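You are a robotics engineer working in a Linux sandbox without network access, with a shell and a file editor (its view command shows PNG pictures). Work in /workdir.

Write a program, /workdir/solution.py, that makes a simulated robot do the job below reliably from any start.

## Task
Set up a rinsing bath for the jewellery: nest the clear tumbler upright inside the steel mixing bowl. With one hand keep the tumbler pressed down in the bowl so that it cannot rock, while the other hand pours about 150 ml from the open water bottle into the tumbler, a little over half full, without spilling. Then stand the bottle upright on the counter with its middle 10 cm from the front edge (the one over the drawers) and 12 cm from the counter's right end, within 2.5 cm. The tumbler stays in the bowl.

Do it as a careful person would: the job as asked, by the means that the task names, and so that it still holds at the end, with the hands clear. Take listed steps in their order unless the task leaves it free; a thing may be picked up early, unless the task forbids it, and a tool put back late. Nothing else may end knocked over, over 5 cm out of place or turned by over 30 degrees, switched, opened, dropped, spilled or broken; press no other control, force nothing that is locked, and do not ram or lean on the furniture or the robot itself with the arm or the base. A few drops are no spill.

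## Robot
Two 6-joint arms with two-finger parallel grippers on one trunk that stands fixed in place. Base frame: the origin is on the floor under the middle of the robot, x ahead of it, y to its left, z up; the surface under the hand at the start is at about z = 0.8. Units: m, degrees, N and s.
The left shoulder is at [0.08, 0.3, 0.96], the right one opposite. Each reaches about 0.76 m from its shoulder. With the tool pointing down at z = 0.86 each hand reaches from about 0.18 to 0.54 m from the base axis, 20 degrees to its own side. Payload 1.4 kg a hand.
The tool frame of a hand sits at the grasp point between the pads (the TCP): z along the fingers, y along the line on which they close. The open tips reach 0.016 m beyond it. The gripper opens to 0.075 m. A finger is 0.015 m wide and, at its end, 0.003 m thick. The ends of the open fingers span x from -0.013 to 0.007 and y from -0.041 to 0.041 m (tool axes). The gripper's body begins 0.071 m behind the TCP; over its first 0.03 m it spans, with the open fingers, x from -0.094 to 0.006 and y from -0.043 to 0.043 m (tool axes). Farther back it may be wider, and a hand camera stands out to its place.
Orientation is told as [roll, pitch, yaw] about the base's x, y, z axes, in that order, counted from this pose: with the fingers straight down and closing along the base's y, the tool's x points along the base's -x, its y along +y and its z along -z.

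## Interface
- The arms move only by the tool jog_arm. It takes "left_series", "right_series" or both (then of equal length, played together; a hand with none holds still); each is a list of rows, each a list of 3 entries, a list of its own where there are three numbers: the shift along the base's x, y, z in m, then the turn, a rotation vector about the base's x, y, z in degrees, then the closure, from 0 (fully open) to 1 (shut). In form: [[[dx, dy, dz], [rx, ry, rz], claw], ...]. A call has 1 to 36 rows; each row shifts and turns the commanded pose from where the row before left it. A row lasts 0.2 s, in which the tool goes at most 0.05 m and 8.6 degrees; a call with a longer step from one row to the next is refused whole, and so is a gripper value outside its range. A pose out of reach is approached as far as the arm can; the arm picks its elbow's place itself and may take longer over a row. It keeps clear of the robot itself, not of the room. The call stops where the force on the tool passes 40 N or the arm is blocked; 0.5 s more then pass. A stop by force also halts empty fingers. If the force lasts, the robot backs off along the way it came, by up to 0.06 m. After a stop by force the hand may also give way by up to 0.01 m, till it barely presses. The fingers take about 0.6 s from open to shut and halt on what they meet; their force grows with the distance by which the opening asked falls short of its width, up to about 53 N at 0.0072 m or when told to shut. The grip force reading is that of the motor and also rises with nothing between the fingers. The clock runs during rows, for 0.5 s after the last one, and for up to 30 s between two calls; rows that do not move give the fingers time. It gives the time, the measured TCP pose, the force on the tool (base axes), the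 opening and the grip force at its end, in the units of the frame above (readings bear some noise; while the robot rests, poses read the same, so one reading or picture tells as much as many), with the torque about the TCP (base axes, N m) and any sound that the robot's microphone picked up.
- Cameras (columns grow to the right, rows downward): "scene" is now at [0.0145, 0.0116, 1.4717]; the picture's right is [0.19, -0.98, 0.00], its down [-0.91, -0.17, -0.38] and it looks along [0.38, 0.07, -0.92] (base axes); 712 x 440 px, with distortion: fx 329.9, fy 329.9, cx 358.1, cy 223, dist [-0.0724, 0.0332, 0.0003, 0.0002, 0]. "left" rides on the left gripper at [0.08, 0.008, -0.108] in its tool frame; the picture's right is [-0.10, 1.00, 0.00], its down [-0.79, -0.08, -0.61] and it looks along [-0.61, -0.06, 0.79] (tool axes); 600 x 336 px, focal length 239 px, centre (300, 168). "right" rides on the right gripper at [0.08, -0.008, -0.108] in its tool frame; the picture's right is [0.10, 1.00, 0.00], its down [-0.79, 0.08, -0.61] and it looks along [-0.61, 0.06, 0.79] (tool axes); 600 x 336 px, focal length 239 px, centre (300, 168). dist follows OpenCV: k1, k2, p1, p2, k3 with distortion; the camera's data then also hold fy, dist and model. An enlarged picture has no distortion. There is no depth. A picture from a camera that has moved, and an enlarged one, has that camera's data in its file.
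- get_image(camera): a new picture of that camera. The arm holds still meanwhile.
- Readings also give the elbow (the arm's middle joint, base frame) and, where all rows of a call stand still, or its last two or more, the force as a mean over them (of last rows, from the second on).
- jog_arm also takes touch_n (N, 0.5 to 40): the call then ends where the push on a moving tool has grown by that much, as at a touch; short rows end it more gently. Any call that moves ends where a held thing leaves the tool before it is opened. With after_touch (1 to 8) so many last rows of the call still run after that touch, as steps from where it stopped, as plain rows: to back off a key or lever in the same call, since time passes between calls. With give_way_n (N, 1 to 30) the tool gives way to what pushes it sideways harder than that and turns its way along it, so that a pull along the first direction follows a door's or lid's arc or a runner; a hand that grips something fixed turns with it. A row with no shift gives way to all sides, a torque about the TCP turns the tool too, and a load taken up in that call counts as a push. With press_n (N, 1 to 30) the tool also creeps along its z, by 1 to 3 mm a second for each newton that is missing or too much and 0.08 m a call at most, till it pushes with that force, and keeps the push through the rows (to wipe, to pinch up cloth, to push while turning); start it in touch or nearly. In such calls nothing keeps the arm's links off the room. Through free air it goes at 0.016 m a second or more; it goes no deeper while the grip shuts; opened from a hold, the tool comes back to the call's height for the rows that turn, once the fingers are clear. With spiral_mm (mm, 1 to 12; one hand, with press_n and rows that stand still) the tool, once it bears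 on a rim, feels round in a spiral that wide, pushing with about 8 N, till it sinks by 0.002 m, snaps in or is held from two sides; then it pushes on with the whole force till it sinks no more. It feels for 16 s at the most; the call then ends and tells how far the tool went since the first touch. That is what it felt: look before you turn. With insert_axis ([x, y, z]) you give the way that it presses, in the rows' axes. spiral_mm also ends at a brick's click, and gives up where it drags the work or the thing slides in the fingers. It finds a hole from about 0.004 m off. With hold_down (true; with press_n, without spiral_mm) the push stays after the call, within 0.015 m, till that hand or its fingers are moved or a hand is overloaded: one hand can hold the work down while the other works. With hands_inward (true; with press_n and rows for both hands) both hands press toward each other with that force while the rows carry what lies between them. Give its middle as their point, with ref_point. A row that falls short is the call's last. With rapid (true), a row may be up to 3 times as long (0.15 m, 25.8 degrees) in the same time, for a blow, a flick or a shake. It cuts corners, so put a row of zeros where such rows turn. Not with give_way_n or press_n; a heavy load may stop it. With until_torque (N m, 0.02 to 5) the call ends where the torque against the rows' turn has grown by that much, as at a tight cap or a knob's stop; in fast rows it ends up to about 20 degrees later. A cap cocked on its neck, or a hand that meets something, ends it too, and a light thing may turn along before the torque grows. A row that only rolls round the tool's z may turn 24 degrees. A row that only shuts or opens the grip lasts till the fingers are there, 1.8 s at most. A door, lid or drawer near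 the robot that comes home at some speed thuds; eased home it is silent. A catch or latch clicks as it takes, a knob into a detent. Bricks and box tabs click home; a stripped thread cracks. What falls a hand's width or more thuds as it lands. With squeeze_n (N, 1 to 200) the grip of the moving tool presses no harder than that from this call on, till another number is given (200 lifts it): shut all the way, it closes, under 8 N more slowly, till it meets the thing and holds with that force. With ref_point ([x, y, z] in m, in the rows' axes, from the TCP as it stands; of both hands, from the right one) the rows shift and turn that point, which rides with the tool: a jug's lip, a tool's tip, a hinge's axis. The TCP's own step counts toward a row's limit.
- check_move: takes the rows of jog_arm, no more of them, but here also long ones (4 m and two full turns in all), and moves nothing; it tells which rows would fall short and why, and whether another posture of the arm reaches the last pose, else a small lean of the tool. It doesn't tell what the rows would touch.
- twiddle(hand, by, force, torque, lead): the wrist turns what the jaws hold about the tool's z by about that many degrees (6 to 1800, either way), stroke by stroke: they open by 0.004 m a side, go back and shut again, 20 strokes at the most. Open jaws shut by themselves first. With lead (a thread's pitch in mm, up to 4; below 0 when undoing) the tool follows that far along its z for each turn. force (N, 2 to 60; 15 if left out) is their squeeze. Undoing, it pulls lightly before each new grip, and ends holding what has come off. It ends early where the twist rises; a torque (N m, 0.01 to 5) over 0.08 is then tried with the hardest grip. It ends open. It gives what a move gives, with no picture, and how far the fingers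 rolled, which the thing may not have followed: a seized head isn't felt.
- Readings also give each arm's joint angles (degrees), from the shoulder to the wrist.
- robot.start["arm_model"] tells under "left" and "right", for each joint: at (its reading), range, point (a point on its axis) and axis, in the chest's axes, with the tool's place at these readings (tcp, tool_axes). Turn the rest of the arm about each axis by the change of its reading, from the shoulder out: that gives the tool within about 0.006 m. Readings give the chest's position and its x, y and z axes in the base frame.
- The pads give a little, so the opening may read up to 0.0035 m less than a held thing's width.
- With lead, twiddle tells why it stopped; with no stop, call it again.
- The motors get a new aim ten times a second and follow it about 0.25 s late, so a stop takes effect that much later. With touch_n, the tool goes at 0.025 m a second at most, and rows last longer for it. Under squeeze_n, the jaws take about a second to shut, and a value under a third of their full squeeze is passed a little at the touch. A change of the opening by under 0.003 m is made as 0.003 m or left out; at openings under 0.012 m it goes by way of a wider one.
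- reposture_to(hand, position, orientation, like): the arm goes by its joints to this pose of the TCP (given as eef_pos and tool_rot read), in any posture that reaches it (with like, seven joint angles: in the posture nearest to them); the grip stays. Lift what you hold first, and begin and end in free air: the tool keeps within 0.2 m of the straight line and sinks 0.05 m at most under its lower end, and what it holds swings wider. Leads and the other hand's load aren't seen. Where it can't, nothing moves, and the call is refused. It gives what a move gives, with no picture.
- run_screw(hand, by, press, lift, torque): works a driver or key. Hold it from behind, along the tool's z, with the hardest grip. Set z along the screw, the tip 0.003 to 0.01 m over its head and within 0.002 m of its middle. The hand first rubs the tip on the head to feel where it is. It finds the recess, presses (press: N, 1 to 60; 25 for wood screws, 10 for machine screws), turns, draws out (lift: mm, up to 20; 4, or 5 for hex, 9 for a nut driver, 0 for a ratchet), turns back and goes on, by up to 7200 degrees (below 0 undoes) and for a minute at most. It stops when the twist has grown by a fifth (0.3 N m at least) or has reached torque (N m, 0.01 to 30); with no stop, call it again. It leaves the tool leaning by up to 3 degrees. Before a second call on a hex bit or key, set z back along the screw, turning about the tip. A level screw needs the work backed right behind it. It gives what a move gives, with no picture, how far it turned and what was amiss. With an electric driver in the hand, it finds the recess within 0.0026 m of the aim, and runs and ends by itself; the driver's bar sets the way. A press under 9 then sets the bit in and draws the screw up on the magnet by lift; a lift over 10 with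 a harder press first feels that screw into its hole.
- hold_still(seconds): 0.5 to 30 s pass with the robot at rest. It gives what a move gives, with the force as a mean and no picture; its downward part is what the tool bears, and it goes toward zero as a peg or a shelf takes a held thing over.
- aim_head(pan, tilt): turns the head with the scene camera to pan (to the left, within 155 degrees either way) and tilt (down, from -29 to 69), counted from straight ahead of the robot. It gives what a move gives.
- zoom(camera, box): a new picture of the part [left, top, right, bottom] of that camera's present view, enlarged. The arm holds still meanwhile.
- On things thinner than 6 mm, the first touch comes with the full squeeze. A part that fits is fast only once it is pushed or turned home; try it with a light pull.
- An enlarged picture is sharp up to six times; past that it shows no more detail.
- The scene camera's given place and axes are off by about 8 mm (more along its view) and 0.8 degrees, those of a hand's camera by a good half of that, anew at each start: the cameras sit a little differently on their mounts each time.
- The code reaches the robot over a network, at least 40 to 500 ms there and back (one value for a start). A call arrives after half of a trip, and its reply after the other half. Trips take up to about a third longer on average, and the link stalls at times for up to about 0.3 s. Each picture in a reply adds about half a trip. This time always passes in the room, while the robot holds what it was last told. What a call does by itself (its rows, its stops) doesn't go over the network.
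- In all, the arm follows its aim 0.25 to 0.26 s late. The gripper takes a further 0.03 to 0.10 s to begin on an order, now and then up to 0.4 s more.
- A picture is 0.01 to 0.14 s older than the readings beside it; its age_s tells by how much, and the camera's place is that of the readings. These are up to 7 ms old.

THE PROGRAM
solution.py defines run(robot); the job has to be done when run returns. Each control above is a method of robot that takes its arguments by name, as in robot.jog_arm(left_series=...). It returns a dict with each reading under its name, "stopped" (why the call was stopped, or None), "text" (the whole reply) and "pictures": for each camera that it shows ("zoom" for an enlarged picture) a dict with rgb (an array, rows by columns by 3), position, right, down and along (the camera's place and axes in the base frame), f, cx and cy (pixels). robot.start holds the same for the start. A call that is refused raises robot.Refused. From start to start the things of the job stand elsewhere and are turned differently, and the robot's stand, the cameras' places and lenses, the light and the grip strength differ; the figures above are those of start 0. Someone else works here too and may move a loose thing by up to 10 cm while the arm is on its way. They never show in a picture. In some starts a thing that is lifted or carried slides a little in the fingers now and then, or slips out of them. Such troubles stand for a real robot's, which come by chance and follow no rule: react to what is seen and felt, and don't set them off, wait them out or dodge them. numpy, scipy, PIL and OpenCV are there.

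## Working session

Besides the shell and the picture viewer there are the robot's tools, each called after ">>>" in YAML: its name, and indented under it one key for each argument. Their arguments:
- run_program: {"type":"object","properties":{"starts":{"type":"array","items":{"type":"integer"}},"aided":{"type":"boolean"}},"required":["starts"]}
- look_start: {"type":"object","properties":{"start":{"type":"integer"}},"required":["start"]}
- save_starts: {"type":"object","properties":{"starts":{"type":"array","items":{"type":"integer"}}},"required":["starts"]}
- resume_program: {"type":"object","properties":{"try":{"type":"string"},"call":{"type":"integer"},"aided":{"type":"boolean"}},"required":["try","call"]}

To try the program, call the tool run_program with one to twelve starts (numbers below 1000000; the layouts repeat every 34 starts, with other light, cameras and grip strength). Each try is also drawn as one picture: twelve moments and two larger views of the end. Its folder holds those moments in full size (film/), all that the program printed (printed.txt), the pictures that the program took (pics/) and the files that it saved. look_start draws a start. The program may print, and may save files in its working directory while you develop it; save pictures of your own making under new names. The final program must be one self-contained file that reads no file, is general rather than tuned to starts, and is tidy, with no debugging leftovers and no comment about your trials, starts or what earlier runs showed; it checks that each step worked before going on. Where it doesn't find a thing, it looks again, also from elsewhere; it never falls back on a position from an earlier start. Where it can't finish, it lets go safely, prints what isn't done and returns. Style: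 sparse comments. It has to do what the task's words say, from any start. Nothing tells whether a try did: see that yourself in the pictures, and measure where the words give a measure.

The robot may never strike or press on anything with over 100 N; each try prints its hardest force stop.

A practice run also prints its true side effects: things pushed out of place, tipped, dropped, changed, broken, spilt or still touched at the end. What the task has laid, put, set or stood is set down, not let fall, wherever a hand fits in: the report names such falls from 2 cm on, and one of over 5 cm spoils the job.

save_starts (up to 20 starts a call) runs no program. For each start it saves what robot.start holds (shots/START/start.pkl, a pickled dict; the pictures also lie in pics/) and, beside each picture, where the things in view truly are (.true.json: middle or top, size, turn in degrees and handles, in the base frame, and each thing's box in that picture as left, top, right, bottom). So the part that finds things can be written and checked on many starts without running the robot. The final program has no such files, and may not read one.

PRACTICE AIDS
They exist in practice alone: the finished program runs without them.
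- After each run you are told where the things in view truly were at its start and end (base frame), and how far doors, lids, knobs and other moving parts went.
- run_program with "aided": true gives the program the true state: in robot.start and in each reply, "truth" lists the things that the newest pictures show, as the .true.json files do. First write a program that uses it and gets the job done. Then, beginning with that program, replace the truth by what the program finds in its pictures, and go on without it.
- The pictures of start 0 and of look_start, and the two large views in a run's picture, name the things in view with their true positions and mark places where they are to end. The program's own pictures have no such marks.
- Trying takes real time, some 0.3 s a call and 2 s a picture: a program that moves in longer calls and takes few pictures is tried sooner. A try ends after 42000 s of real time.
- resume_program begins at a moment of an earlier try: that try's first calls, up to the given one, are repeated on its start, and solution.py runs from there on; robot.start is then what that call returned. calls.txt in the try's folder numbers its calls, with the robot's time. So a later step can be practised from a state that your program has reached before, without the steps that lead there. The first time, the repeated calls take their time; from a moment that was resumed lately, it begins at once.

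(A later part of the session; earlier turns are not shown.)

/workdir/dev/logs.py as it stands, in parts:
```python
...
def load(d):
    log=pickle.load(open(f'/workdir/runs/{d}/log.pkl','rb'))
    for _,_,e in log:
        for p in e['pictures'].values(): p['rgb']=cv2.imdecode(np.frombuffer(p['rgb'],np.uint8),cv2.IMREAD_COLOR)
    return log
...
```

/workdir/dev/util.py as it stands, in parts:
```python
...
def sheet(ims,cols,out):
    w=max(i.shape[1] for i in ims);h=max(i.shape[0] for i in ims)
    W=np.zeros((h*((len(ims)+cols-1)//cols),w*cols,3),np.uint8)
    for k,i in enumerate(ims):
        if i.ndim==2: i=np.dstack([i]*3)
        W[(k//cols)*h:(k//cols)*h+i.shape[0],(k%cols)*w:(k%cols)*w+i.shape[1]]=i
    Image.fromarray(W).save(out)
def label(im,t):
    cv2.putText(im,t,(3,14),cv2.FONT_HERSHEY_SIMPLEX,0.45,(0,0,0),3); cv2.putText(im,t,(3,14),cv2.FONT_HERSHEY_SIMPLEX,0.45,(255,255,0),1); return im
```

>>> run_program:
  starts: [5,14,24]
  aided: true

```text
start 5: the program ran to its end; ended at 209 s after 152 calls; force stops 0; side effects: bottle is still touched; tumbler is still touched; picture: runs/012_start5/film.png
truly, at the start (base frame, m): tumbler middle [0.53, 0.209, 0.846], turned 118.0 degrees; wash bowl top [0.446, 0.013, 0.804], turned -50.0 degrees; water bottle middle [0.485, -0.154, 0.906], turned -93.0 degrees; counter packing end top [0.49, 0.02, 0.8], turned -90.0 degrees; lid middle [0.56, -0.2, 0.806], turned -90.0 degrees; ring box lid middle [0.669, -0.312, 0.84], turned to -0.0 degrees (shut 0.0, open 100.0); ring box middle [0.67, -0.312, 0.818], turned -90.0 degrees; counter scale tare button middle [0.649, 0.19, 0.819], slid to -0.0 (shut 0.0, open 0.002); wash bowl middle [0.446, 0.013, 0.835], turned -50.0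 degrees; receipt pad middle [0.665, 0.43, 0.802], turned -90.0 degrees; long gift box lid middle [0.672, -0.145, 0.879], turned to -0.0 degrees (shut 0.0, open 100.0); top right drawer middle [0.541, 0.481, 0.667], slid to 0.0 (shut 0.0, open 0.36); long gift box middle [0.672, -0.145, 0.837], turned -90.0 degrees; clear key middle [0.647, 0.107, 0.815], slid to -0.0 (shut 0.0, open 0.002); 0 key middle [0.647, 0.076, 0.815], slid to -0.0 (shut 0.0, open 0.002); 1 key middle [0.677, 0.107, 0.815], slid to -0.0 (shut 0.0, open 0.002)
truly, at the end (base frame, m): tumbler middle [0.451, 0.017, 0.853], turned 79.0 degrees; water bottle middle [0.455, -0.158, 0.961], turned -69.0 degrees; counter packing end top [0.49, 0.02, 0.8], turned -90.0 degrees; wash bowl middle [0.446, 0.013, 0.835], turned -50.0 degrees; equals key middle [0.647, 0.045, 0.815], slid to -0.0 (shut 0.0, open 0.002); 0 key middle [0.647, 0.076, 0.815], slid to -0.0 (shut 0.0, open 0.002); plus key middle [0.647, 0.014, 0.815], slid to -0.0 (shut 0.0, open 0.002); clear key middle [0.647, 0.107, 0.815], slid to -0.0 (shut 0.0, open 0.002); 3 key middle [0.677, 0.045, 0.815], slid to -0.0 (shut 0.0, open 0.002); 2 key middle [0.677, 0.076, 0.815], slid to -0.0 (shut 0.0, open 0.002); minus key middle [0.677, 0.014, 0.815], slid to -0.0 (shut 0.0, open 0.002); 1 key middle [0.677, 0.107, 0.815], slid to -0.0 (shut 0.0, open 0.002); long gift box lid middle [0.672, -0.145, 0.879], turned to -0.0 degrees (shut 0.0, open 100.0); 6 key middle [0.707, 0.045, 0.815], slid to -0.0 (shut 0.0, open 0.002); long gift box middle [0.672, -0.145, 0.837], turned -90.0 degrees; 5 key middle [0.707, 0.076, 0.815], slid to -0.0 (shut 0.0, open 0.002)
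truly, parts that move: ring box lid turns from 0 (shut) to 100 (open) degrees: -0 at the start, -0 to -0 on the way, -0 at the end; counter scale tare button slides from 0 (shut) to 2 (open) mm: -0 at the start, -0 to -0 on the way, -0 at the end; long gift box lid turns from 0 (shut) to 100 (open) degrees: -0 at the start, -0 to -0 on the way, -0 at the end; top right drawer slides from 0 (shut) to 360 (open) mm: 0 at the start, 0 to 0 on the way, 0 at the end; clear key slides from 0 (shut) to 2 (open) mm: -0 at the start, -0 to -0 on the way, -0 at the end; 0 key slides from 0 (shut) to 2 (open) mm: -0 at the start, -0 to -0 on the way, -0 at the end; 1 key slides from 0 (shut) to 2 (open) mm: -0 at the start, -0 to -0 on the way, -0 at the end; plus key slides from 0 (shut) to 2 (open) mm: -0 at the start, -0 to -0 on the way, -0 at the end

start 14: the program ran to its end; ended at 220 s after 157 calls; force stops 0; side effects: bottle is still touched; tumbler is still touched; picture: runs/012_start14/film.png
truly, at the start (base frame, m): tumbler middle [0.649, 0.154, 0.846], turned 20.0 degrees; wash bowl top [0.616, -0.016, 0.804], turned -85.0 degrees; water bottle middle [0.573, -0.247, 0.906], turned -97.0 degrees; counter packing end top [0.59, -0.08, 0.8], turned -90.0 degrees; lid middle [0.66, -0.3, 0.806], turned -90.0 degrees; top right drawer middle [0.641, 0.381, 0.667], slid to 0.0 (shut 0.0, open 0.36); wash bowl middle [0.616, -0.016, 0.835], turned -85.0 degrees; receipt pad middle [0.765, 0.33, 0.802], turned -90.0 degrees; long gift box lid middle [0.772, -0.245, 0.879], turned to -0.0 degrees (shut 0.0, open 100.0); long gift box middle [0.772, -0.245, 0.837], turned -90.0 degrees; ring box lid middle [0.769, -0.412, 0.84], turned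 to -0.0 degrees (shut 0.0, open 100.0); ring box middle [0.77, -0.412, 0.818], turned -90.0 degrees; ink pad middle [0.769, 0.455, 0.806], turned -90.0 degrees; counter scale tare button middle [0.749, 0.09, 0.819], slid to -0.0 (shut 0.0, open 0.002); plus key middle [0.747, -0.086, 0.815], slid to -0.0 (shut 0.0, open 0.002); equals key middle [0.747, -0.055, 0.815], slid to -0.0 (shut 0.0, open 0.002)
truly, at the end (base frame, m): tumbler middle [0.616, -0.013, 0.852], turned 5.0 degrees; water bottle middle [0.6, -0.186, 0.983], turned -60.0 degrees; counter packing end top [0.59, -0.08, 0.8], turned -90.0 degrees; wash bowl middle [0.616, -0.016, 0.835], turned -85.0 degrees; clear key middle [0.747, 0.007, 0.815], slid to -0.0 (shut 0.0, open 0.002); 0 key middle [0.747, -0.024, 0.815], slid to -0.0 (shut 0.0, open 0.002); counter scale tare button middle [0.749, 0.09, 0.819], slid to -0.0 (shut 0.0, open 0.002); equals key middle [0.747, -0.055, 0.815], slid to -0.0 (shut 0.0, open 0.002); 1 key middle [0.777, 0.007, 0.815], slid to -0.0 (shut 0.0, open 0.002); 2 key middle [0.777, -0.024, 0.815], slid to -0.0 (shut 0.0, open 0.002); plus key middle [0.747, -0.086, 0.815], slid to -0.0 (shut 0.0, open 0.002); 3 key middle [0.777, -0.055, 0.815], slid to -0.0 (shut 0.0, open 0.002); 4 key middle [0.807, 0.007, 0.815], slid to -0.0 (shut 0.0, open 0.002); 5 key middle [0.807, -0.024, 0.815], slid to -0.0 (shut 0.0, open 0.002); minus key middle [0.777, -0.086, 0.815], slid to -0.0 (shut 0.0, open 0.002); long gift box lid middle [0.772, -0.245, 0.879], turned to -0.0 degrees (shut 0.0, open 100.0)
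truly, parts that move: top right drawer slides from 0 (shut) to 360 (open) mm: 0 at the start, 0 to 0 on the way, 0 at the end; long gift box lid turns from 0 (shut) to 100 (open) degrees: -0 at the start, -0 to -0 on the way, -0 at the end; ring box lid turns from 0 (shut) to 100 (open) degrees: -0 at the start, -0 to -0 on the way, -0 at the end; counter scale tare button slides from 0 (shut) to 2 (open) mm: -0 at the start, -0 to -0 on the way, -0 at the end; plus key slides from 0 (shut) to 2 (open) mm: -0 at the start, -0 to -0 on the way, -0 at the end; equals key slides from 0 (shut) to 2 (open) mm: -0 at the start, -0 to -0 on the way, -0 at the end; minus key slides from 0 (shut) to 2 (open) mm: -0 at the start, -0 to -0 on the way, -0 at the end; 1 key slides from 0 (shut) to 2 (open) mm: -0 at the start, -0 to -0 on the way, -0 at the end

start 24: the program ran to its end; ended at 55 s after 31 calls; force stops 0; side effects: tumbler is still touched; picture: runs/012_start24/film.png
truly, at the start (base frame, m): tumbler middle [0.386, 0.196, 0.846], turned 164.0 degrees; wash bowl top [0.415, -0.014, 0.804], turned 85.0 degrees; water bottle middle [0.45, -0.299, 0.906], turned -150.0 degrees; counter packing end top [0.49, -0.03, 0.8], turned -90.0 degrees; lid middle [0.56, -0.25, 0.806], turned -90.0 degrees; receipt pad middle [0.665, 0.38, 0.802], turned -90.0 degrees; top right drawer middle [0.541, 0.431, 0.667], slid to 0.0 (shut 0.0, open 0.36); counter scale tare button middle [0.649, 0.14, 0.819], slid to -0.0 (shut 0.0, open 0.002); wash bowl middle [0.415, -0.014, 0.835], turned 85.0 degrees; ink pad middle [0.669, 0.505, 0.806], turned -90.0 degrees; clear key middle [0.647, 0.057, 0.815], slid to -0.0 (shut 0.0, open 0.002);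 counter scale middle [0.735, 0.195, 0.809], turned -90.0 degrees; ring box lid middle [0.669, -0.362, 0.84], turned to -0.0 degrees (shut 0.0, open 100.0); ring box middle [0.67, -0.362, 0.818], turned -90.0 degrees; 1 key middle [0.677, 0.057, 0.815], slid to -0.0 (shut 0.0, open 0.002); 0 key middle [0.647, 0.026, 0.815], slid to -0.0 (shut 0.0, open 0.002)
truly, at the end (base frame, m): tumbler middle [0.418, -0.011, 0.943], turned 145.0 degrees; wash bowl top [0.415, -0.014, 0.804], turned 85.0 degrees; water bottle middle [0.45, -0.299, 0.906], turned -150.0 degrees; counter packing end top [0.49, -0.03, 0.8], turned -90.0 degrees; wash bowl middle [0.415, -0.014, 0.835], turned 85.0 degrees; 0 key middle [0.647, 0.026, 0.815], slid to -0.0 (shut 0.0, open 0.002); equals key middle [0.647, -0.005, 0.815], slid to -0.0 (shut 0.0, open 0.002); clear key middle [0.647, 0.057, 0.815], slid to -0.0 (shut 0.0, open 0.002); plus key middle [0.647, -0.036, 0.815], slid to -0.0 (shut 0.0, open 0.002); 2 key middle [0.677, 0.026, 0.815], slid to -0.0 (shut 0.0, open 0.002); 3 key middle [0.677, -0.005, 0.815], slid to -0.0 (shut 0.0, open 0.002); 1 key middle [0.677, 0.057, 0.815], slid to -0.0 (shut 0.0, open 0.002); counter scale tare button middle [0.649, 0.14, 0.819], slid to -0.0 (shut 0.0, open 0.002); minus key middle [0.677, -0.036, 0.815], slid to -0.0 (shut 0.0, open 0.002); 5 key middle [0.707, 0.026, 0.815], slid to -0.0 (shut 0.0, open 0.002); 6 key middle [0.707, -0.005, 0.815], slid to -0.0 (shut 0.0, open 0.002)
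truly, parts that move: top right drawer slides from 0 (shut) to 360 (open) mm: 0 at the start, 0 to 0 on the way, 0 at the end; counter scale tare button slides from 0 (shut) to 2 (open) mm: -0 at the start, -0 to -0 on the way, -0 at the end; clear key slides from 0 (shut) to 2 (open) mm: -0 at the start, -0 to -0 on the way, -0 at the end; ring box lid turns from 0 (shut) to 100 (open) degrees: -0 at the start, -0 to -0 on the way, -0 at the end; 1 key slides from 0 (shut) to 2 (open) mm: -0 at the start, -0 to -0 on the way, -0 at the end; 0 key slides from 0 (shut) to 2 (open) mm: -0 at the start, -0 to -0 on the way, -0 at the end; long gift box lid turns from 0 (shut) to 100 (open) degrees: -0 at the start, -0 to -0 on the way, -0 at the end; plus key slides from 0 (shut) to 2 (open) mm: -0 at the start, -0 to -0 on the way, -0 at the end
)(**kw))
                                             ~~~~~~~~~~~~~~~~~~~~~~^^^^^^
    return self._answer()
           ~~~~~~~~~~~~^^
Refused: no such method
```

```bash
cd /workdir && cat runs/012_start5/notes.txt; echo; cat runs/012_start14/notes.txt | grep -v '   go'; echo; cat runs/012_start24/notes.txt | tail -40
```

```text
12 survey 0.767 0.754 0.633 bowl[3,3,-5] tumbler[5,1,-1] bottle[2,2,3] corner[-4,-2,0]
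14 face 0.672 tumbler[5,-1,-2]
17       go 0.000 0.900 0.135
18 above 0.731 tumbler[5,0,-2]
19       go 0.000 0.439 0.127
20       go 0.000 1.7 0.491
22 pinched 0.007 tumbler[7,2,-3]t2
23 taken -0.002 0.000 0.012
24 heft 2.9
26       go 0.000 1.6 0.391
27 nest 0.100 0.250 bowl[7,-18,0] tumbler[6,0,-1]t1
32       go 0.000 1.8 0.562
33 nest 0.035 0.593 bowl[3,7,2] tumbler[6,0,-1]t1
37       go 0.000 0.611 0.447
38 nest 0.020 0.683 bowl[3,8,1] tumbler[5,-1,0]t2
43       go 1.0 1.1 0.646
46 seated  tumbler[2,7,1]
50 held 0.006 -0.000 0.000 -0.001 -0.225 -0.219 0.093 tumbler[3,3,-1]t4
54       go 0.000 2.7 0.303
55 bottle 0.546 bottle[-1,-1,8]
56       go 0.000 1.9 0.322
57 bottle 0.578 bottle[1,3,13]
58       go 0.000 1.1 0.567
59 bottle 0.655 bottle[-3,5,12]
60       go 0.000 1.9 0.126
61 bottle 0.495 bottle[-2,7,13]
64 taken 0.060 -0.004 -0.000 0.016 -0.320 1.1 -0.017
65 heft 4.8
68       go 0.000 1.7 0.247
69         lag -0.107 -1.9 -2.1 -6.3 -1.1 0.182
70         lag -0.175 -1.1 -0.927 -5.3 -0.897 0.198
71         lag -0.142 -2.0 -1.8 -6.2 -0.989 0.179
72         lag -0.171 -0.917 -1.0 -5.1 -0.968 0.171
73         lag 0.043 -2.0 -1.8 -6.4 -0.816 0.194
74         lag -0.170 -0.844 -1.0 -5.6 -0.995 0.136
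75         lag -0.029 -2.1 -1.8 -6.7 -1.0 0.209
76         lag -0.022 -0.977 -1.1 -5.1 -0.725 0.209
76 weigh 5.1 5.1
83 tilt 40 -1.1 0.630 1.1 0.293 -0.016 -0.008 0.122 -0.635 -2.1 -4.3 0.892 -0.925 bottle[0,10,12]t39
    {}
90 tilt 50 -0.462 0.739 -1.1 0.186 0.272 0.330 0.196 -0.692 -2.0 -3.8 2.0 -0.978 bottle[-1,11,11]t49
    {}
97 tilt 55 0.337 0.670 0.594 0.127 -0.146 -0.084 0.127 -0.701 -1.9 -3.4 2.1 -1.1 bottle[-1,12,11]t54
    {}
104 tilt 60 -0.325 -0.115 -1.8 -0.280 0.310 0.189 0.140 -0.927 -1.8 -3.3 2.5 -0.977 bottle[-2,12,9]t59
    {}
111 tilt 64 0.009 0.086 0.853 0.561 -0.016 -0.124 0.257 -0.657 -1.9 -3.1 2.9 -1.3 bottle[-2,12,8]t62
    {}
118 tilt 68 -0.362 0.521 -1.2 -0.349 -0.134 0.090 0.052 -0.890 -2.0 -2.5 2.7 -1.2 bottle[-3,12,7]t67
    {}
125 tilt 72 -0.156 0.694 0.530 0.183 0.106 -0.018 0.018 -0.828 -1.7 -2.6 3.0 -1.4 bottle[-3,13,7]t71
    {}
132 tilt 75 0.086 -0.445 -0.172 -0.035 0.222 0.212 0.147 -0.738 -1.7 -2.5 3.5 -1.1 bottle[-3,13,7]t74
    {}
139 heft 5.1
140         lag -0.089 -1.5 -2.2 -5.4 -1.2 0.146
141         lag -0.210 -0.644 -1.1 -5.2 -0.889 0.100
142         lag -0.001 -1.7 -2.0 -6.2 -0.926 0.164
143         lag 0.018 -0.858 -1.2 -4.7 -0.541 0.095
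144         lag -0.003 -1.7 -2.2 -5.7 -0.911 0.186
145         lag -0.009 -0.681 -1.1 -5.3 -0.593 0.131
146         lag 0.009 -2.0 -2.1 -5.7 -0.818 0.178
147         lag -0.025 -0.436 -1.4 -5.1 -0.694 0.093
147 weigh 4.8 4.8

12 survey 0.717 0.560 0.630 bowl[5,-7,-5] tumbler[-1,-1,3] bottle[8,-7,0] corner[-2,-10,0]
14 face 0.714 tumbler[-3,-4,3]
20 above 0.622 tumbler[1,-3,7]
24 pinched 0.007 tumbler[-2,-2,6]t1
25 taken -0.002 0.000 0.010
26 heft 2.9
29 nest 0.100 0.281 bowl[5,-24,5] tumbler[-4,-6,9]t1
36 nest 0.035 0.537 bowl[-9,0,10] tumbler[-3,-4,9]t2
41 nest 0.020 0.612 bowl[-8,1,11] tumbler[-4,-5,9]t2
49 seated  tumbler[-9,2,11]
53 held 0.006 0.001 0.002 -0.002 0.104 -0.715 0.653 tumbler[-5,-1,9]t3
58 bottle 0.665 bottle[10,-4,-4]
61 bottle 0.551 bottle[13,-1,-1]
63 bottle 0.639 bottle[10,0,-2]
66 bottle 0.515 bottle[11,-2,-1]
69 taken 0.060 -0.002 0.000 0.016 -0.129 0.998 -0.022
70 heft 5.1
74         lag 0.034 -3.1 -1.8 -5.9 -1.0 -0.012
75         lag 0.041 -1.2 -1.2 -5.0 -1.0 0.049
76         lag 0.041 -3.0 -1.7 -5.8 -1.3 0.006
77         lag 0.091 -1.1 -1.1 -5.3 -0.910 0.163
78         lag 0.016 -3.1 -1.6 -5.5 -1.2 0.090
79         lag 0.076 -1.2 -0.994 -5.0 -1.0 -0.048
80         lag 0.017 -3.0 -1.6 -5.8 -1.1 0.030
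81         lag 0.018 -1.1 -1.0 -5.0 -1.0 0.002
81 weigh 5.4 5.2
88 tilt 40 -1.6 0.403 -1.8 0.168 0.397 -0.090 0.202 -1.1 -2.2 -4.6 0.591 -1.1 bottle[13,7,1]t38
    {}
95 tilt 50 0.483 0.132 0.723 0.065 -0.004 0.194 0.269 -1.1 -2.0 -4.4 1.5 -1.0 bottle[14,7,1]t48
    {}
102 tilt 55 0.036 0.925 -0.001 0.297 0.183 -0.114 0.234 -1.2 -1.6 -4.5 1.8 -1.4 bottle[16,6,1]t53
    {}
109 tilt 60 -0.058 -0.138 -0.063 0.043 -0.016 -0.225 0.213 -1.3 -1.5 -4.4 1.9 -1.6 bottle[15,7,2]t58
    {}
116 tilt 64 -0.348 0.051 -0.172 -0.039 0.158 0.150 0.225 -1.2 -1.5 -4.3 2.2 -1.5 bottle[16,7,1]t62
    {}
123 tilt 68 0.338 0.151 0.274 0.119 -0.191 0.090 0.249 -1.1 -1.7 -3.8 2.5 -1.4 bottle[16,8,2]t66
    {}
130 tilt 72 0.201 0.659 -0.913 0.264 0.189 -0.091 0.247 -1.3 -1.4 -3.9 2.9 -1.7 bottle[16,8,2]t70
    {}
137 tilt 75 -0.003 -0.083 0.435 -0.043 -0.326 -0.144 0.193 -1.2 -1.6 -3.4 2.7 -1.7 bottle[17,8,1]t73
    {}
144 heft 5.6
145         lag 0.218 -2.9 -1.6 -5.4 -0.774 -0.089
146         lag 0.188 -1.3 -0.693 -4.8 -0.779 0.035
147         lag 0.176 -3.0 -1.7 -5.7 -0.922 0.045
148         lag 0.170 -1.2 -0.942 -4.7 -0.795 0.025
149         lag 0.104 -3.0 -1.9 -5.4 -0.974 -0.064
150         lag 0.086 -1.3 -0.539 -5.0 -0.993 -0.007
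151         lag 0.113 -2.8 -1.9 -5.6 -1.1 -0.085
152         lag 0.091 -1.1 -0.896 -4.7 -1.1 -0.068
152 weigh 5.0 5.0

12 survey 0.756 0.841 0.503 bowl[-3,6,0] tumbler[-3,-3,1] bottle[2,5,-2] corner[-6,8,0]
14 face 0.751 tumbler[-3,-4,2]
17       go 0.000 1.1 0.240
18 above 0.752 tumbler[-1,-1,5]
19       go 0.000 1.2 0.294
20       go 0.000 1.6 0.232
22 pinched 0.009 tumbler[0,-2,4]t1
23 taken 0.000 0.001 0.016
24 heft 2.4
27       go 1.0 1.9 0.168
28 nest 0.100 0.301 bowl[18,-18,7] tumbler[-5,3,7]t8
Traceback (most recent call last):
  File "solution.py", line 730, in run
    try: _run(_Proxy(robot))
         ~~~~^^^^^^^^^^^^^^^
  File "solution.py", line 700, in run
    job.nest()
    ~~~~~~~~^^
  File "solution.py", line 604, in nest
    snap(self, self.bowl + 0.07 * UP, 0.13, 'right', 'scene')
    ~~~~^^^^^^^^^^^^^^^^^^^^^^^^^^^^^^^^^^^^^^^^^^^^^^^^^^^^^
  File "solution.py", line 739, in snap
    job.readings.update(job.robot.aim_head(pan=float(bearing(d)), tilt=float(np.degrees(np.arctan2(-d[2], np.hypot(d[0], d[1]))))))
                        ~~~~~~~~~~~~~~~~~~^^^^^^^^^^^^^^^^^^^^^^^^^^^^^^^^^^^^^^^^^^^^^^^^^^^^^^^^^^^^^^^^^^^^^^^^^^^^^^^^^^^^^^^^
  File "solution.py", line 728, in <lambda>
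    return lambda **kw: self._keep(name, kw, getattr(self._r, name)(**kw))
                                             ~~~~~~~~~~~~~~~~~~~~~~^^^^^^
Refused: no such method
```

View /workdir/runs/012_start5/film.png

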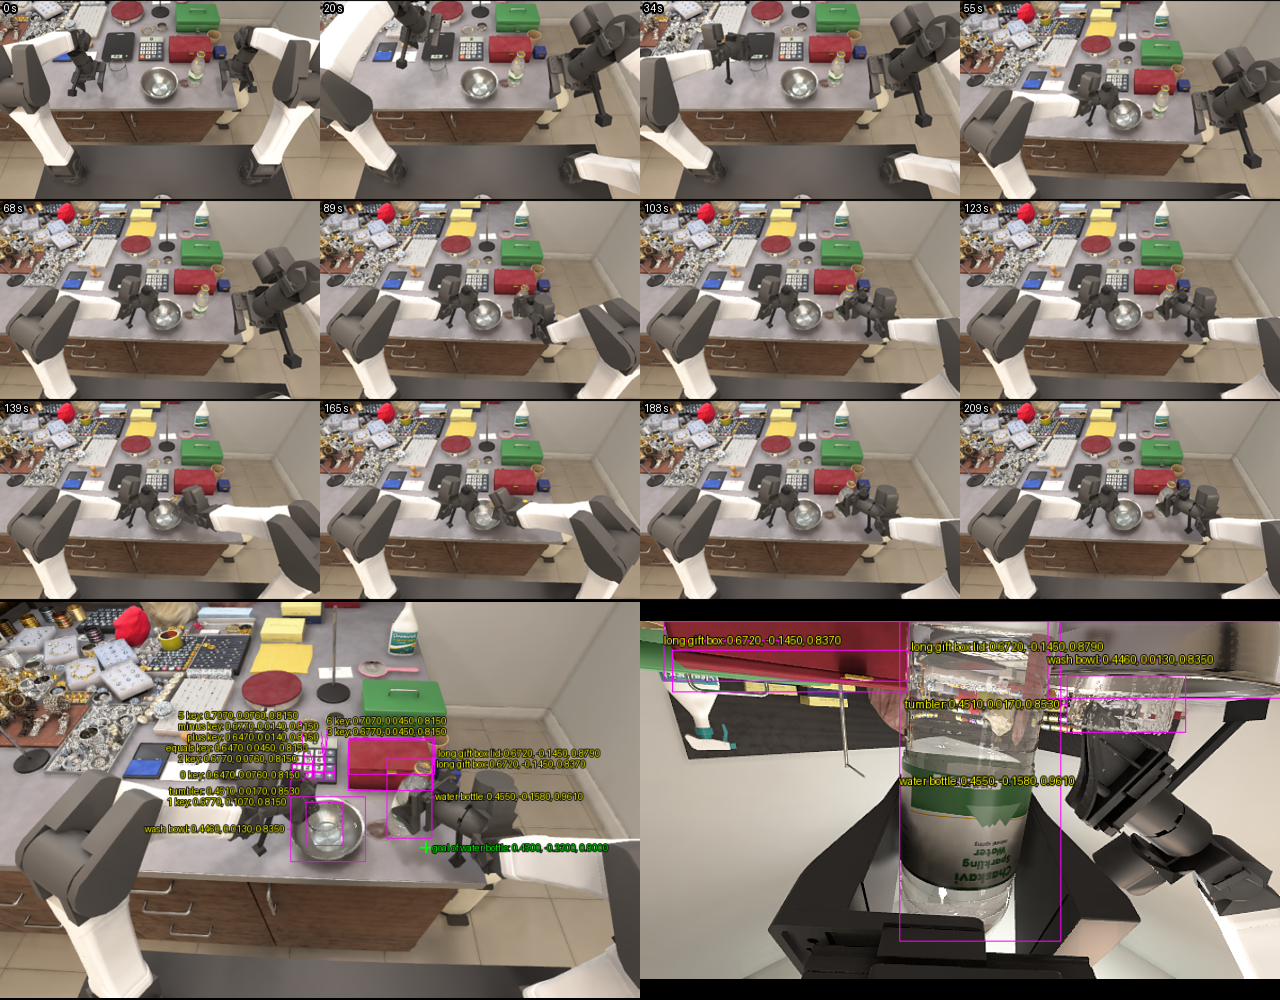

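```bash
cd /workdir && python dev/logs.py 012_start5 3 105 107 109 119 121 123 133 135 137 148 150 152; python - <<'E'
import sys; sys.path.insert(0,'dev')
from logs import *
log=load('012_start5')
for i in (104,105,106,107,108,109,131,132): print(i,log[i][0],{k:(v if k!='right_series' else len(v)) for k,v in log[i][1].items()},{c:(p['rgb'].shape,p['f'],p['cx'],p['cy'],np.round(p['along'],3)) for c,p in log[i][2]['pictures'].items()})
print(log[132][2]['text'])
ks=set()
for n,kw,e in log: ks|=set(e)
print(ks)
E
```

```text
104 hold_still {'seconds': 2} {}
105 get_image {'camera': 'left'} {'left': ((336, 600, 3), 239.3, 300.0, 168.0, array([ 0.668, -0.733,  0.131]))}
106 zoom {'camera': 'left', 'box': [0, 2, 596, 336]} {'zoom': ((336, 600, 3), 240.7, 301.8, 167.0, array([ 0.668, -0.733,  0.131]))}
107 get_image {'camera': 'right'} {'right': ((336, 600, 3), 239.3, 300.0, 168.0, array([ 0.67 ,  0.641, -0.375]))}
108 zoom {'camera': 'right', 'box': [115, 114, 511, 336]} {'zoom': ((336, 600, 3), 362.1, 280.3, 81.7, array([ 0.67 ,  0.641, -0.375]))}
109 zoom {'camera': 'scene', 'box': [267, 165, 445, 275]} {'zoom': ((443, 712, 3), 1478.6, 364.5, 233.5, array([ 0.615,  0.022, -0.788]))}
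131 jog_arm {'right_series': 8} {}
132 hold_still {'seconds': 2} {}
t: 173.0
left_eef_pos: [0.4774, 0.0467, 0.8872]
left_tool_rot: [-11.2, -59.2, -35.3]
left_ft_force: [-1.8, 1.0, 7.5]
left_mean force: [-1.6, 1.21, 7.93]
left_still pressing with: 5
left_ft_torque: [0.18, 0.24, 0.0]
left_gripper_width: 0.0062
left_finger_force: 38.5
left_joint angles: [25.0, 21.3, 0.0, 121.1, -20.2, 70.0, -5.6]
left_elbow: [0.1649, 0.251, 1.2062]
right_eef_pos: [0.4551, -0.126, 0.9099]
right_tool_rot: [-50.2, -3.1, 79.1]
right_ft_force: [-2.4, -3.0, -5.2]
right_mean force: [-2.3, -2.87, -4.43]
right_ft_torque: [0.09, 0.02, 0.02]
right_gripper_width: 0.0601
right_finger_force: 29.9
right_joint angles: [40.4, 18.5, 0.0, 117.4, 5.6, 125.3, -50.0]
right_elbow: [0.1392, -0.2329, 1.21]
chest position: [-0.0, 0.0, 0.9601]
chest axes: [[1.0, 0.0, 0.0001], [0.0, 1.0, 0.0], [-0.0001, 0.0, 1.0]]
head pan, tilt: [2.1, 52.0]
{'left_ft_torque', 't', 'right_ft_force', 'right_elbow', '3.98 times; it has an f, cx and cy of its own', 'left_gripper_width', 'arm_model', '1.49 times; it has an f, cx and cy of its own', 'right_mean force', 'stopped', 'left_finger_force', 'pictures', 'left_tool_rot', '1.52 times; it has an f, cx and cy of its own', 'chest axes', 'head pan, tilt', '1.51 times; it has an f, cx and cy of its own', 'right_ft_torque', '1.76 times; it has an f, cx and cy of its own', 'right_joint angles', 'left_ft_force', '1.75 times; it has an f, cx and cy of its own', 'right_tool_rot', 'chest position', "left joints allow a turn about the tool's z of", 'right_finger_force', 'left_joint angles', '1.68 times; it has an f, cx and cy of its own', '1.01 times; it has an f, cx and cy of its own', 'truth', 'left_eef_pos', 'left_mean force', 'left_still pressing with', 'left_elbow', '2.65 times; it has an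 f, cx and cy of its own', '2.64 times; it has an f, cx and cy of its own', 'right_gripper_width', 'taken', 'text', 'right_eef_pos', "right joints allow a turn about the tool's z of"}
```

View /workdir/view/a.png

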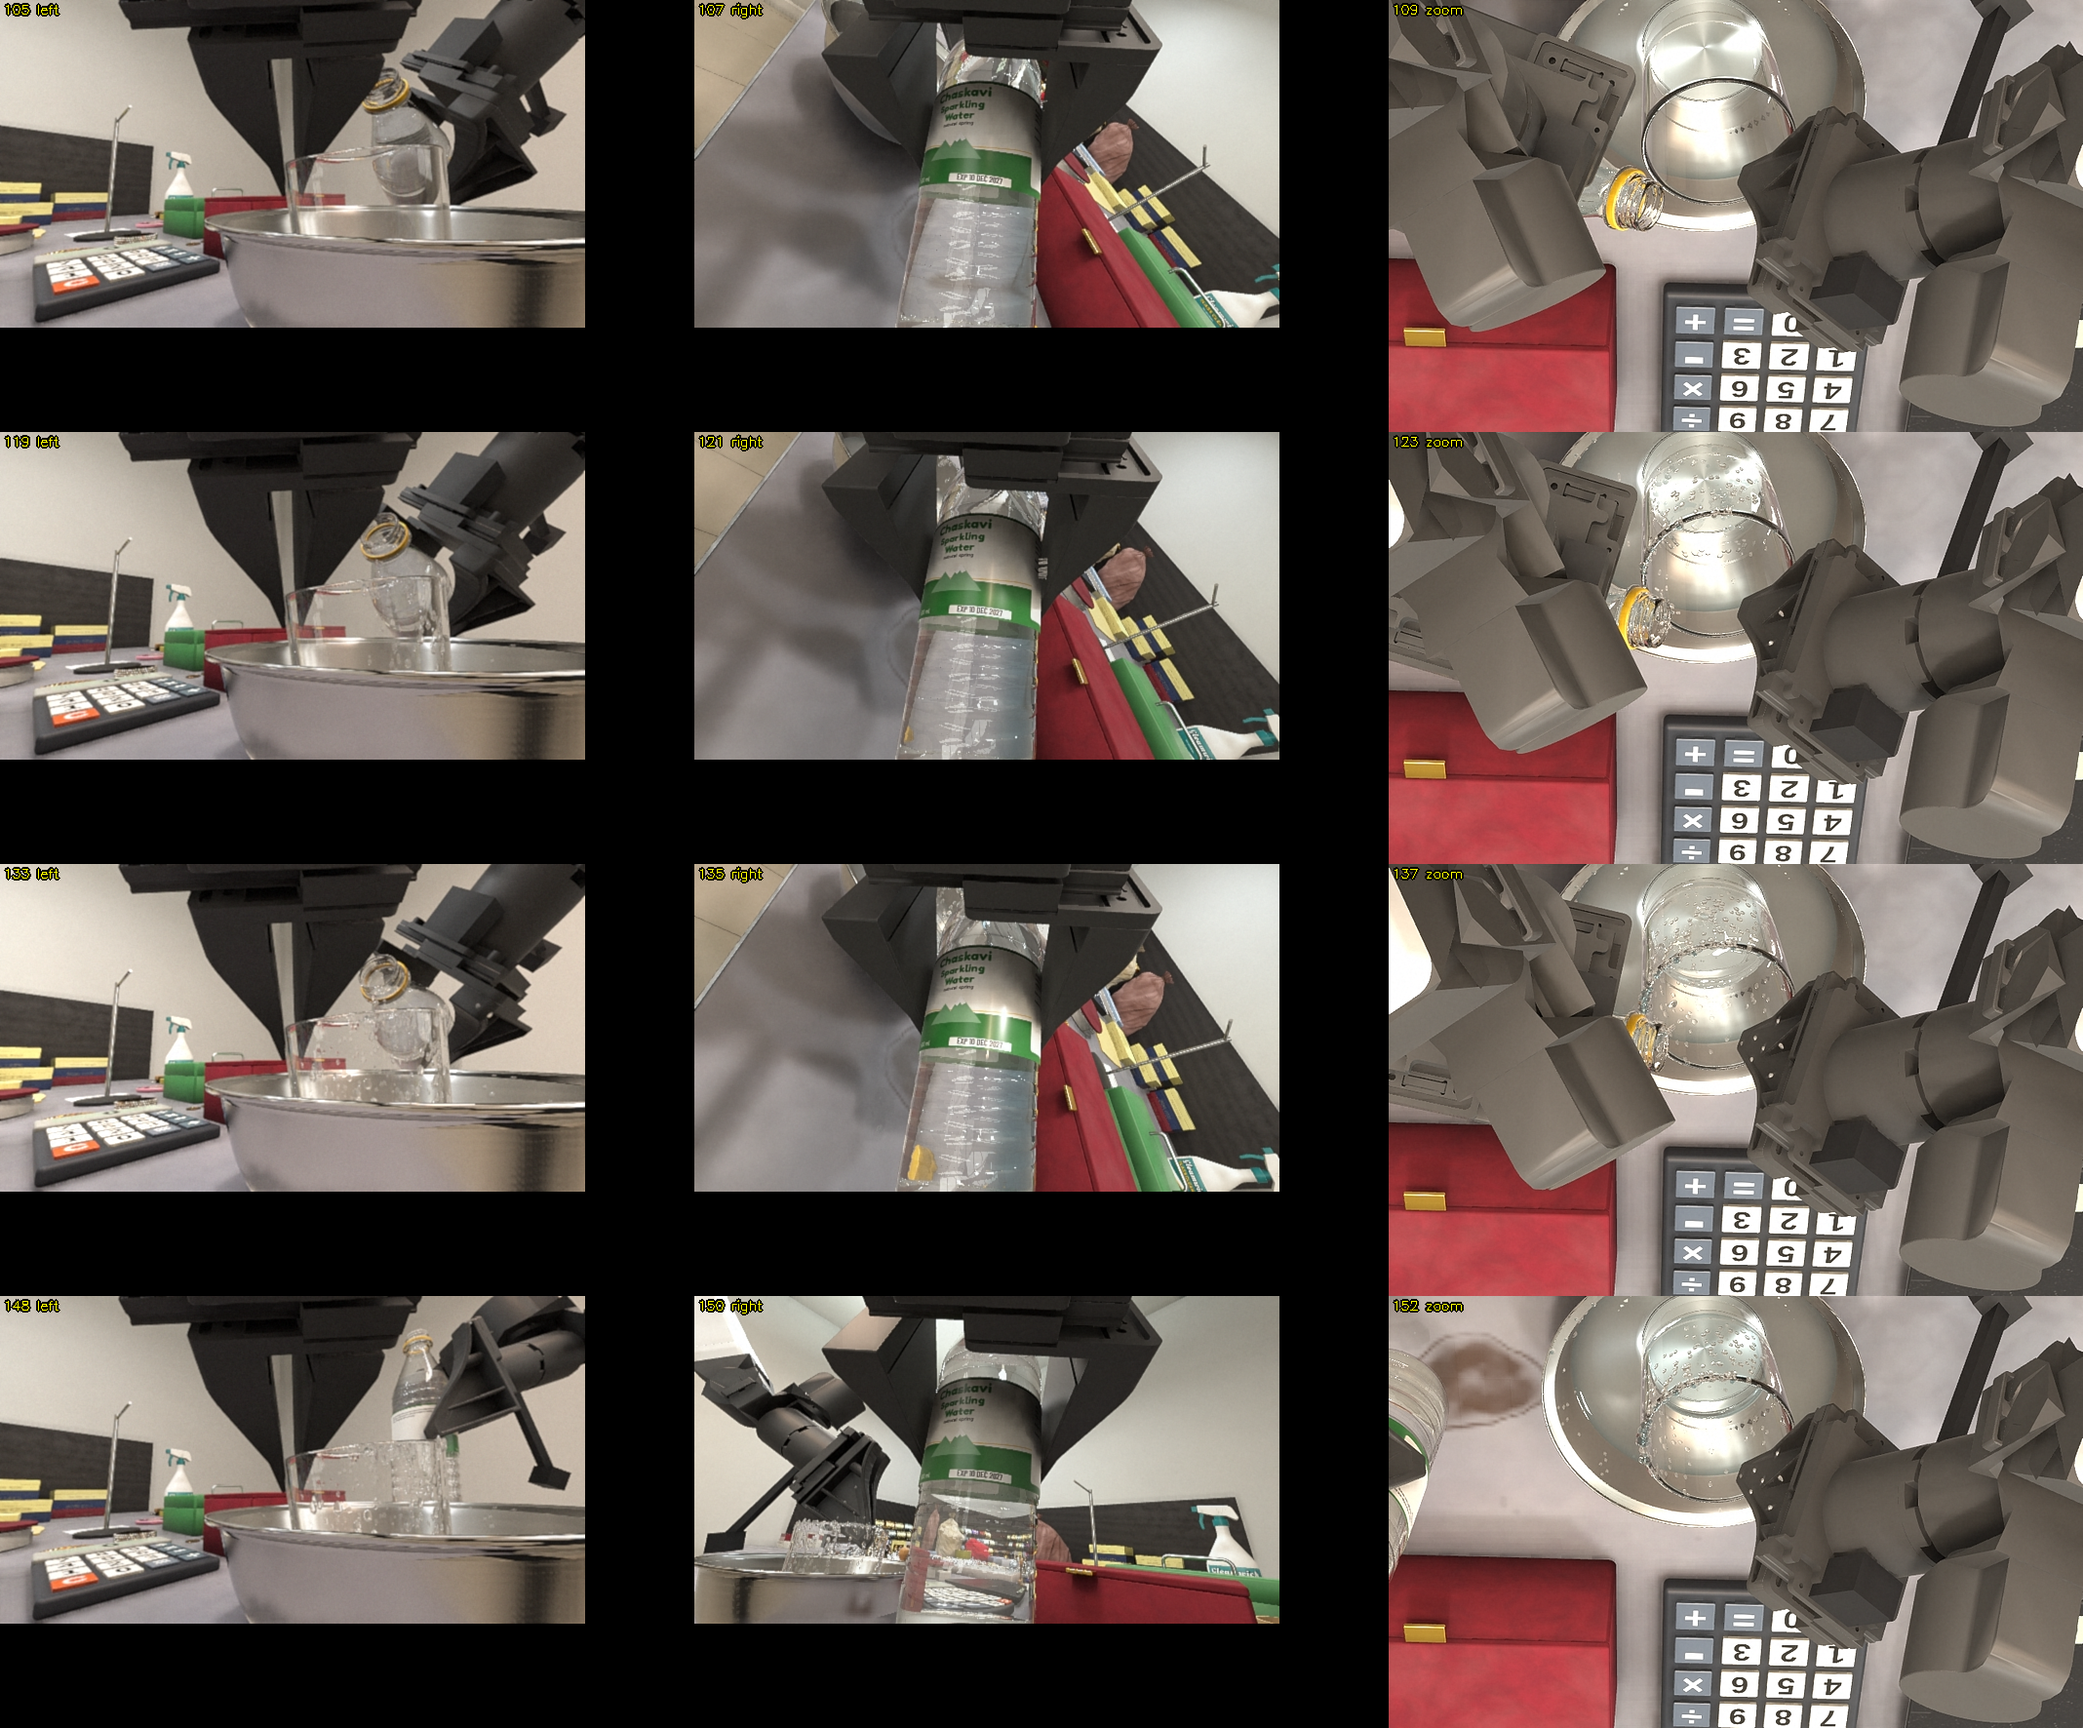

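```bash
cd /workdir && python - <<'E'
import sys; sys.path.insert(0,'dev')
from logs import *
np.set_printoptions(precision=4,suppress=True)
for d,ns in(('012_start5',(116,130,137)),('012_start14',(121,135,142))):
    log=load(d)
    for n in ns: print(n,[ (t['name'],t['centre'],t.get('tilt'),{k:v for k,v in t.items() if k not in('name','centre','tilt','box','size','turn')}) for t in log[n][2]['truth'] if t['name'] in('tumbler','water bottle')])
ims=[]
for d,ns in(('012_start5',(116,130,137)),('012_start14',(121,135,142))):
    log=load(d); ims+=[label(log[n][2]['pictures']['zoom']['rgb'].copy(),f'{d} {n}') for n in ns]
sheet(ims,3,'view/a.png')
print([t for t in log[142][2]['truth'] if t['name'] in('tumbler','water bottle')])
E
```

```text
116 [('tumbler', [0.45, 0.017, 0.852], 5, {'yaw': 79.0, 'foot_top_z': [0.803, 0.902]}), ('water bottle', [0.455, -0.105, 0.904], 62, {'yaw': -50.0, 'foot_top_z': [0.819, 0.989]})]
130 [('tumbler', [0.451, 0.017, 0.852], 5, {'yaw': 79.0, 'foot_top_z': [0.803, 0.902]}), ('water bottle', [0.456, -0.108, 0.905], 71, {'yaw': -40.0, 'foot_top_z': [0.831, 0.978]})]
137 [('tumbler', [0.451, 0.017, 0.852], 5, {'yaw': 79.0, 'foot_top_z': [0.803, 0.902]}), ('water bottle', [0.456, -0.11, 0.906], 74, {'yaw': -34.0, 'foot_top_z': [0.837, 0.974]})]
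121 [('tumbler', [0.615, -0.014, 0.852], 4, {'yaw': 5.0, 'foot_top_z': [0.803, 0.901]}), ('water bottle', [0.595, -0.136, 0.919], 62, {'yaw': -39.0, 'foot_top_z': [0.831, 1.006]})]
135 [('tumbler', [0.616, -0.014, 0.852], 4, {'yaw': 5.0, 'foot_top_z': [0.803, 0.901]}), ('water bottle', [0.596, -0.139, 0.918], 70, {'yaw': -30.0, 'foot_top_z': [0.841, 0.995]})]
142 [('tumbler', [0.616, -0.014, 0.852], 4, {'yaw': 5.0, 'foot_top_z': [0.803, 0.901]}), ('water bottle', [0.595, -0.141, 0.922], 73, {'yaw': -26.0, 'foot_top_z': [0.85, 0.994]})]
[{'name': 'tumbler', 'centre': [0.616, -0.014, 0.852], 'size': [0.08, 0.078, 0.092], 'yaw': 5.0, 'tilt': 4, 'foot_top_z': [0.803, 0.901]}, {'name': 'water bottle', 'centre': [0.595, -0.141, 0.922], 'size': [0.064, 0.064, 0.213], 'yaw': -26.0, 'tilt': 73, 'foot_top_z': [0.85, 0.994]}]
```

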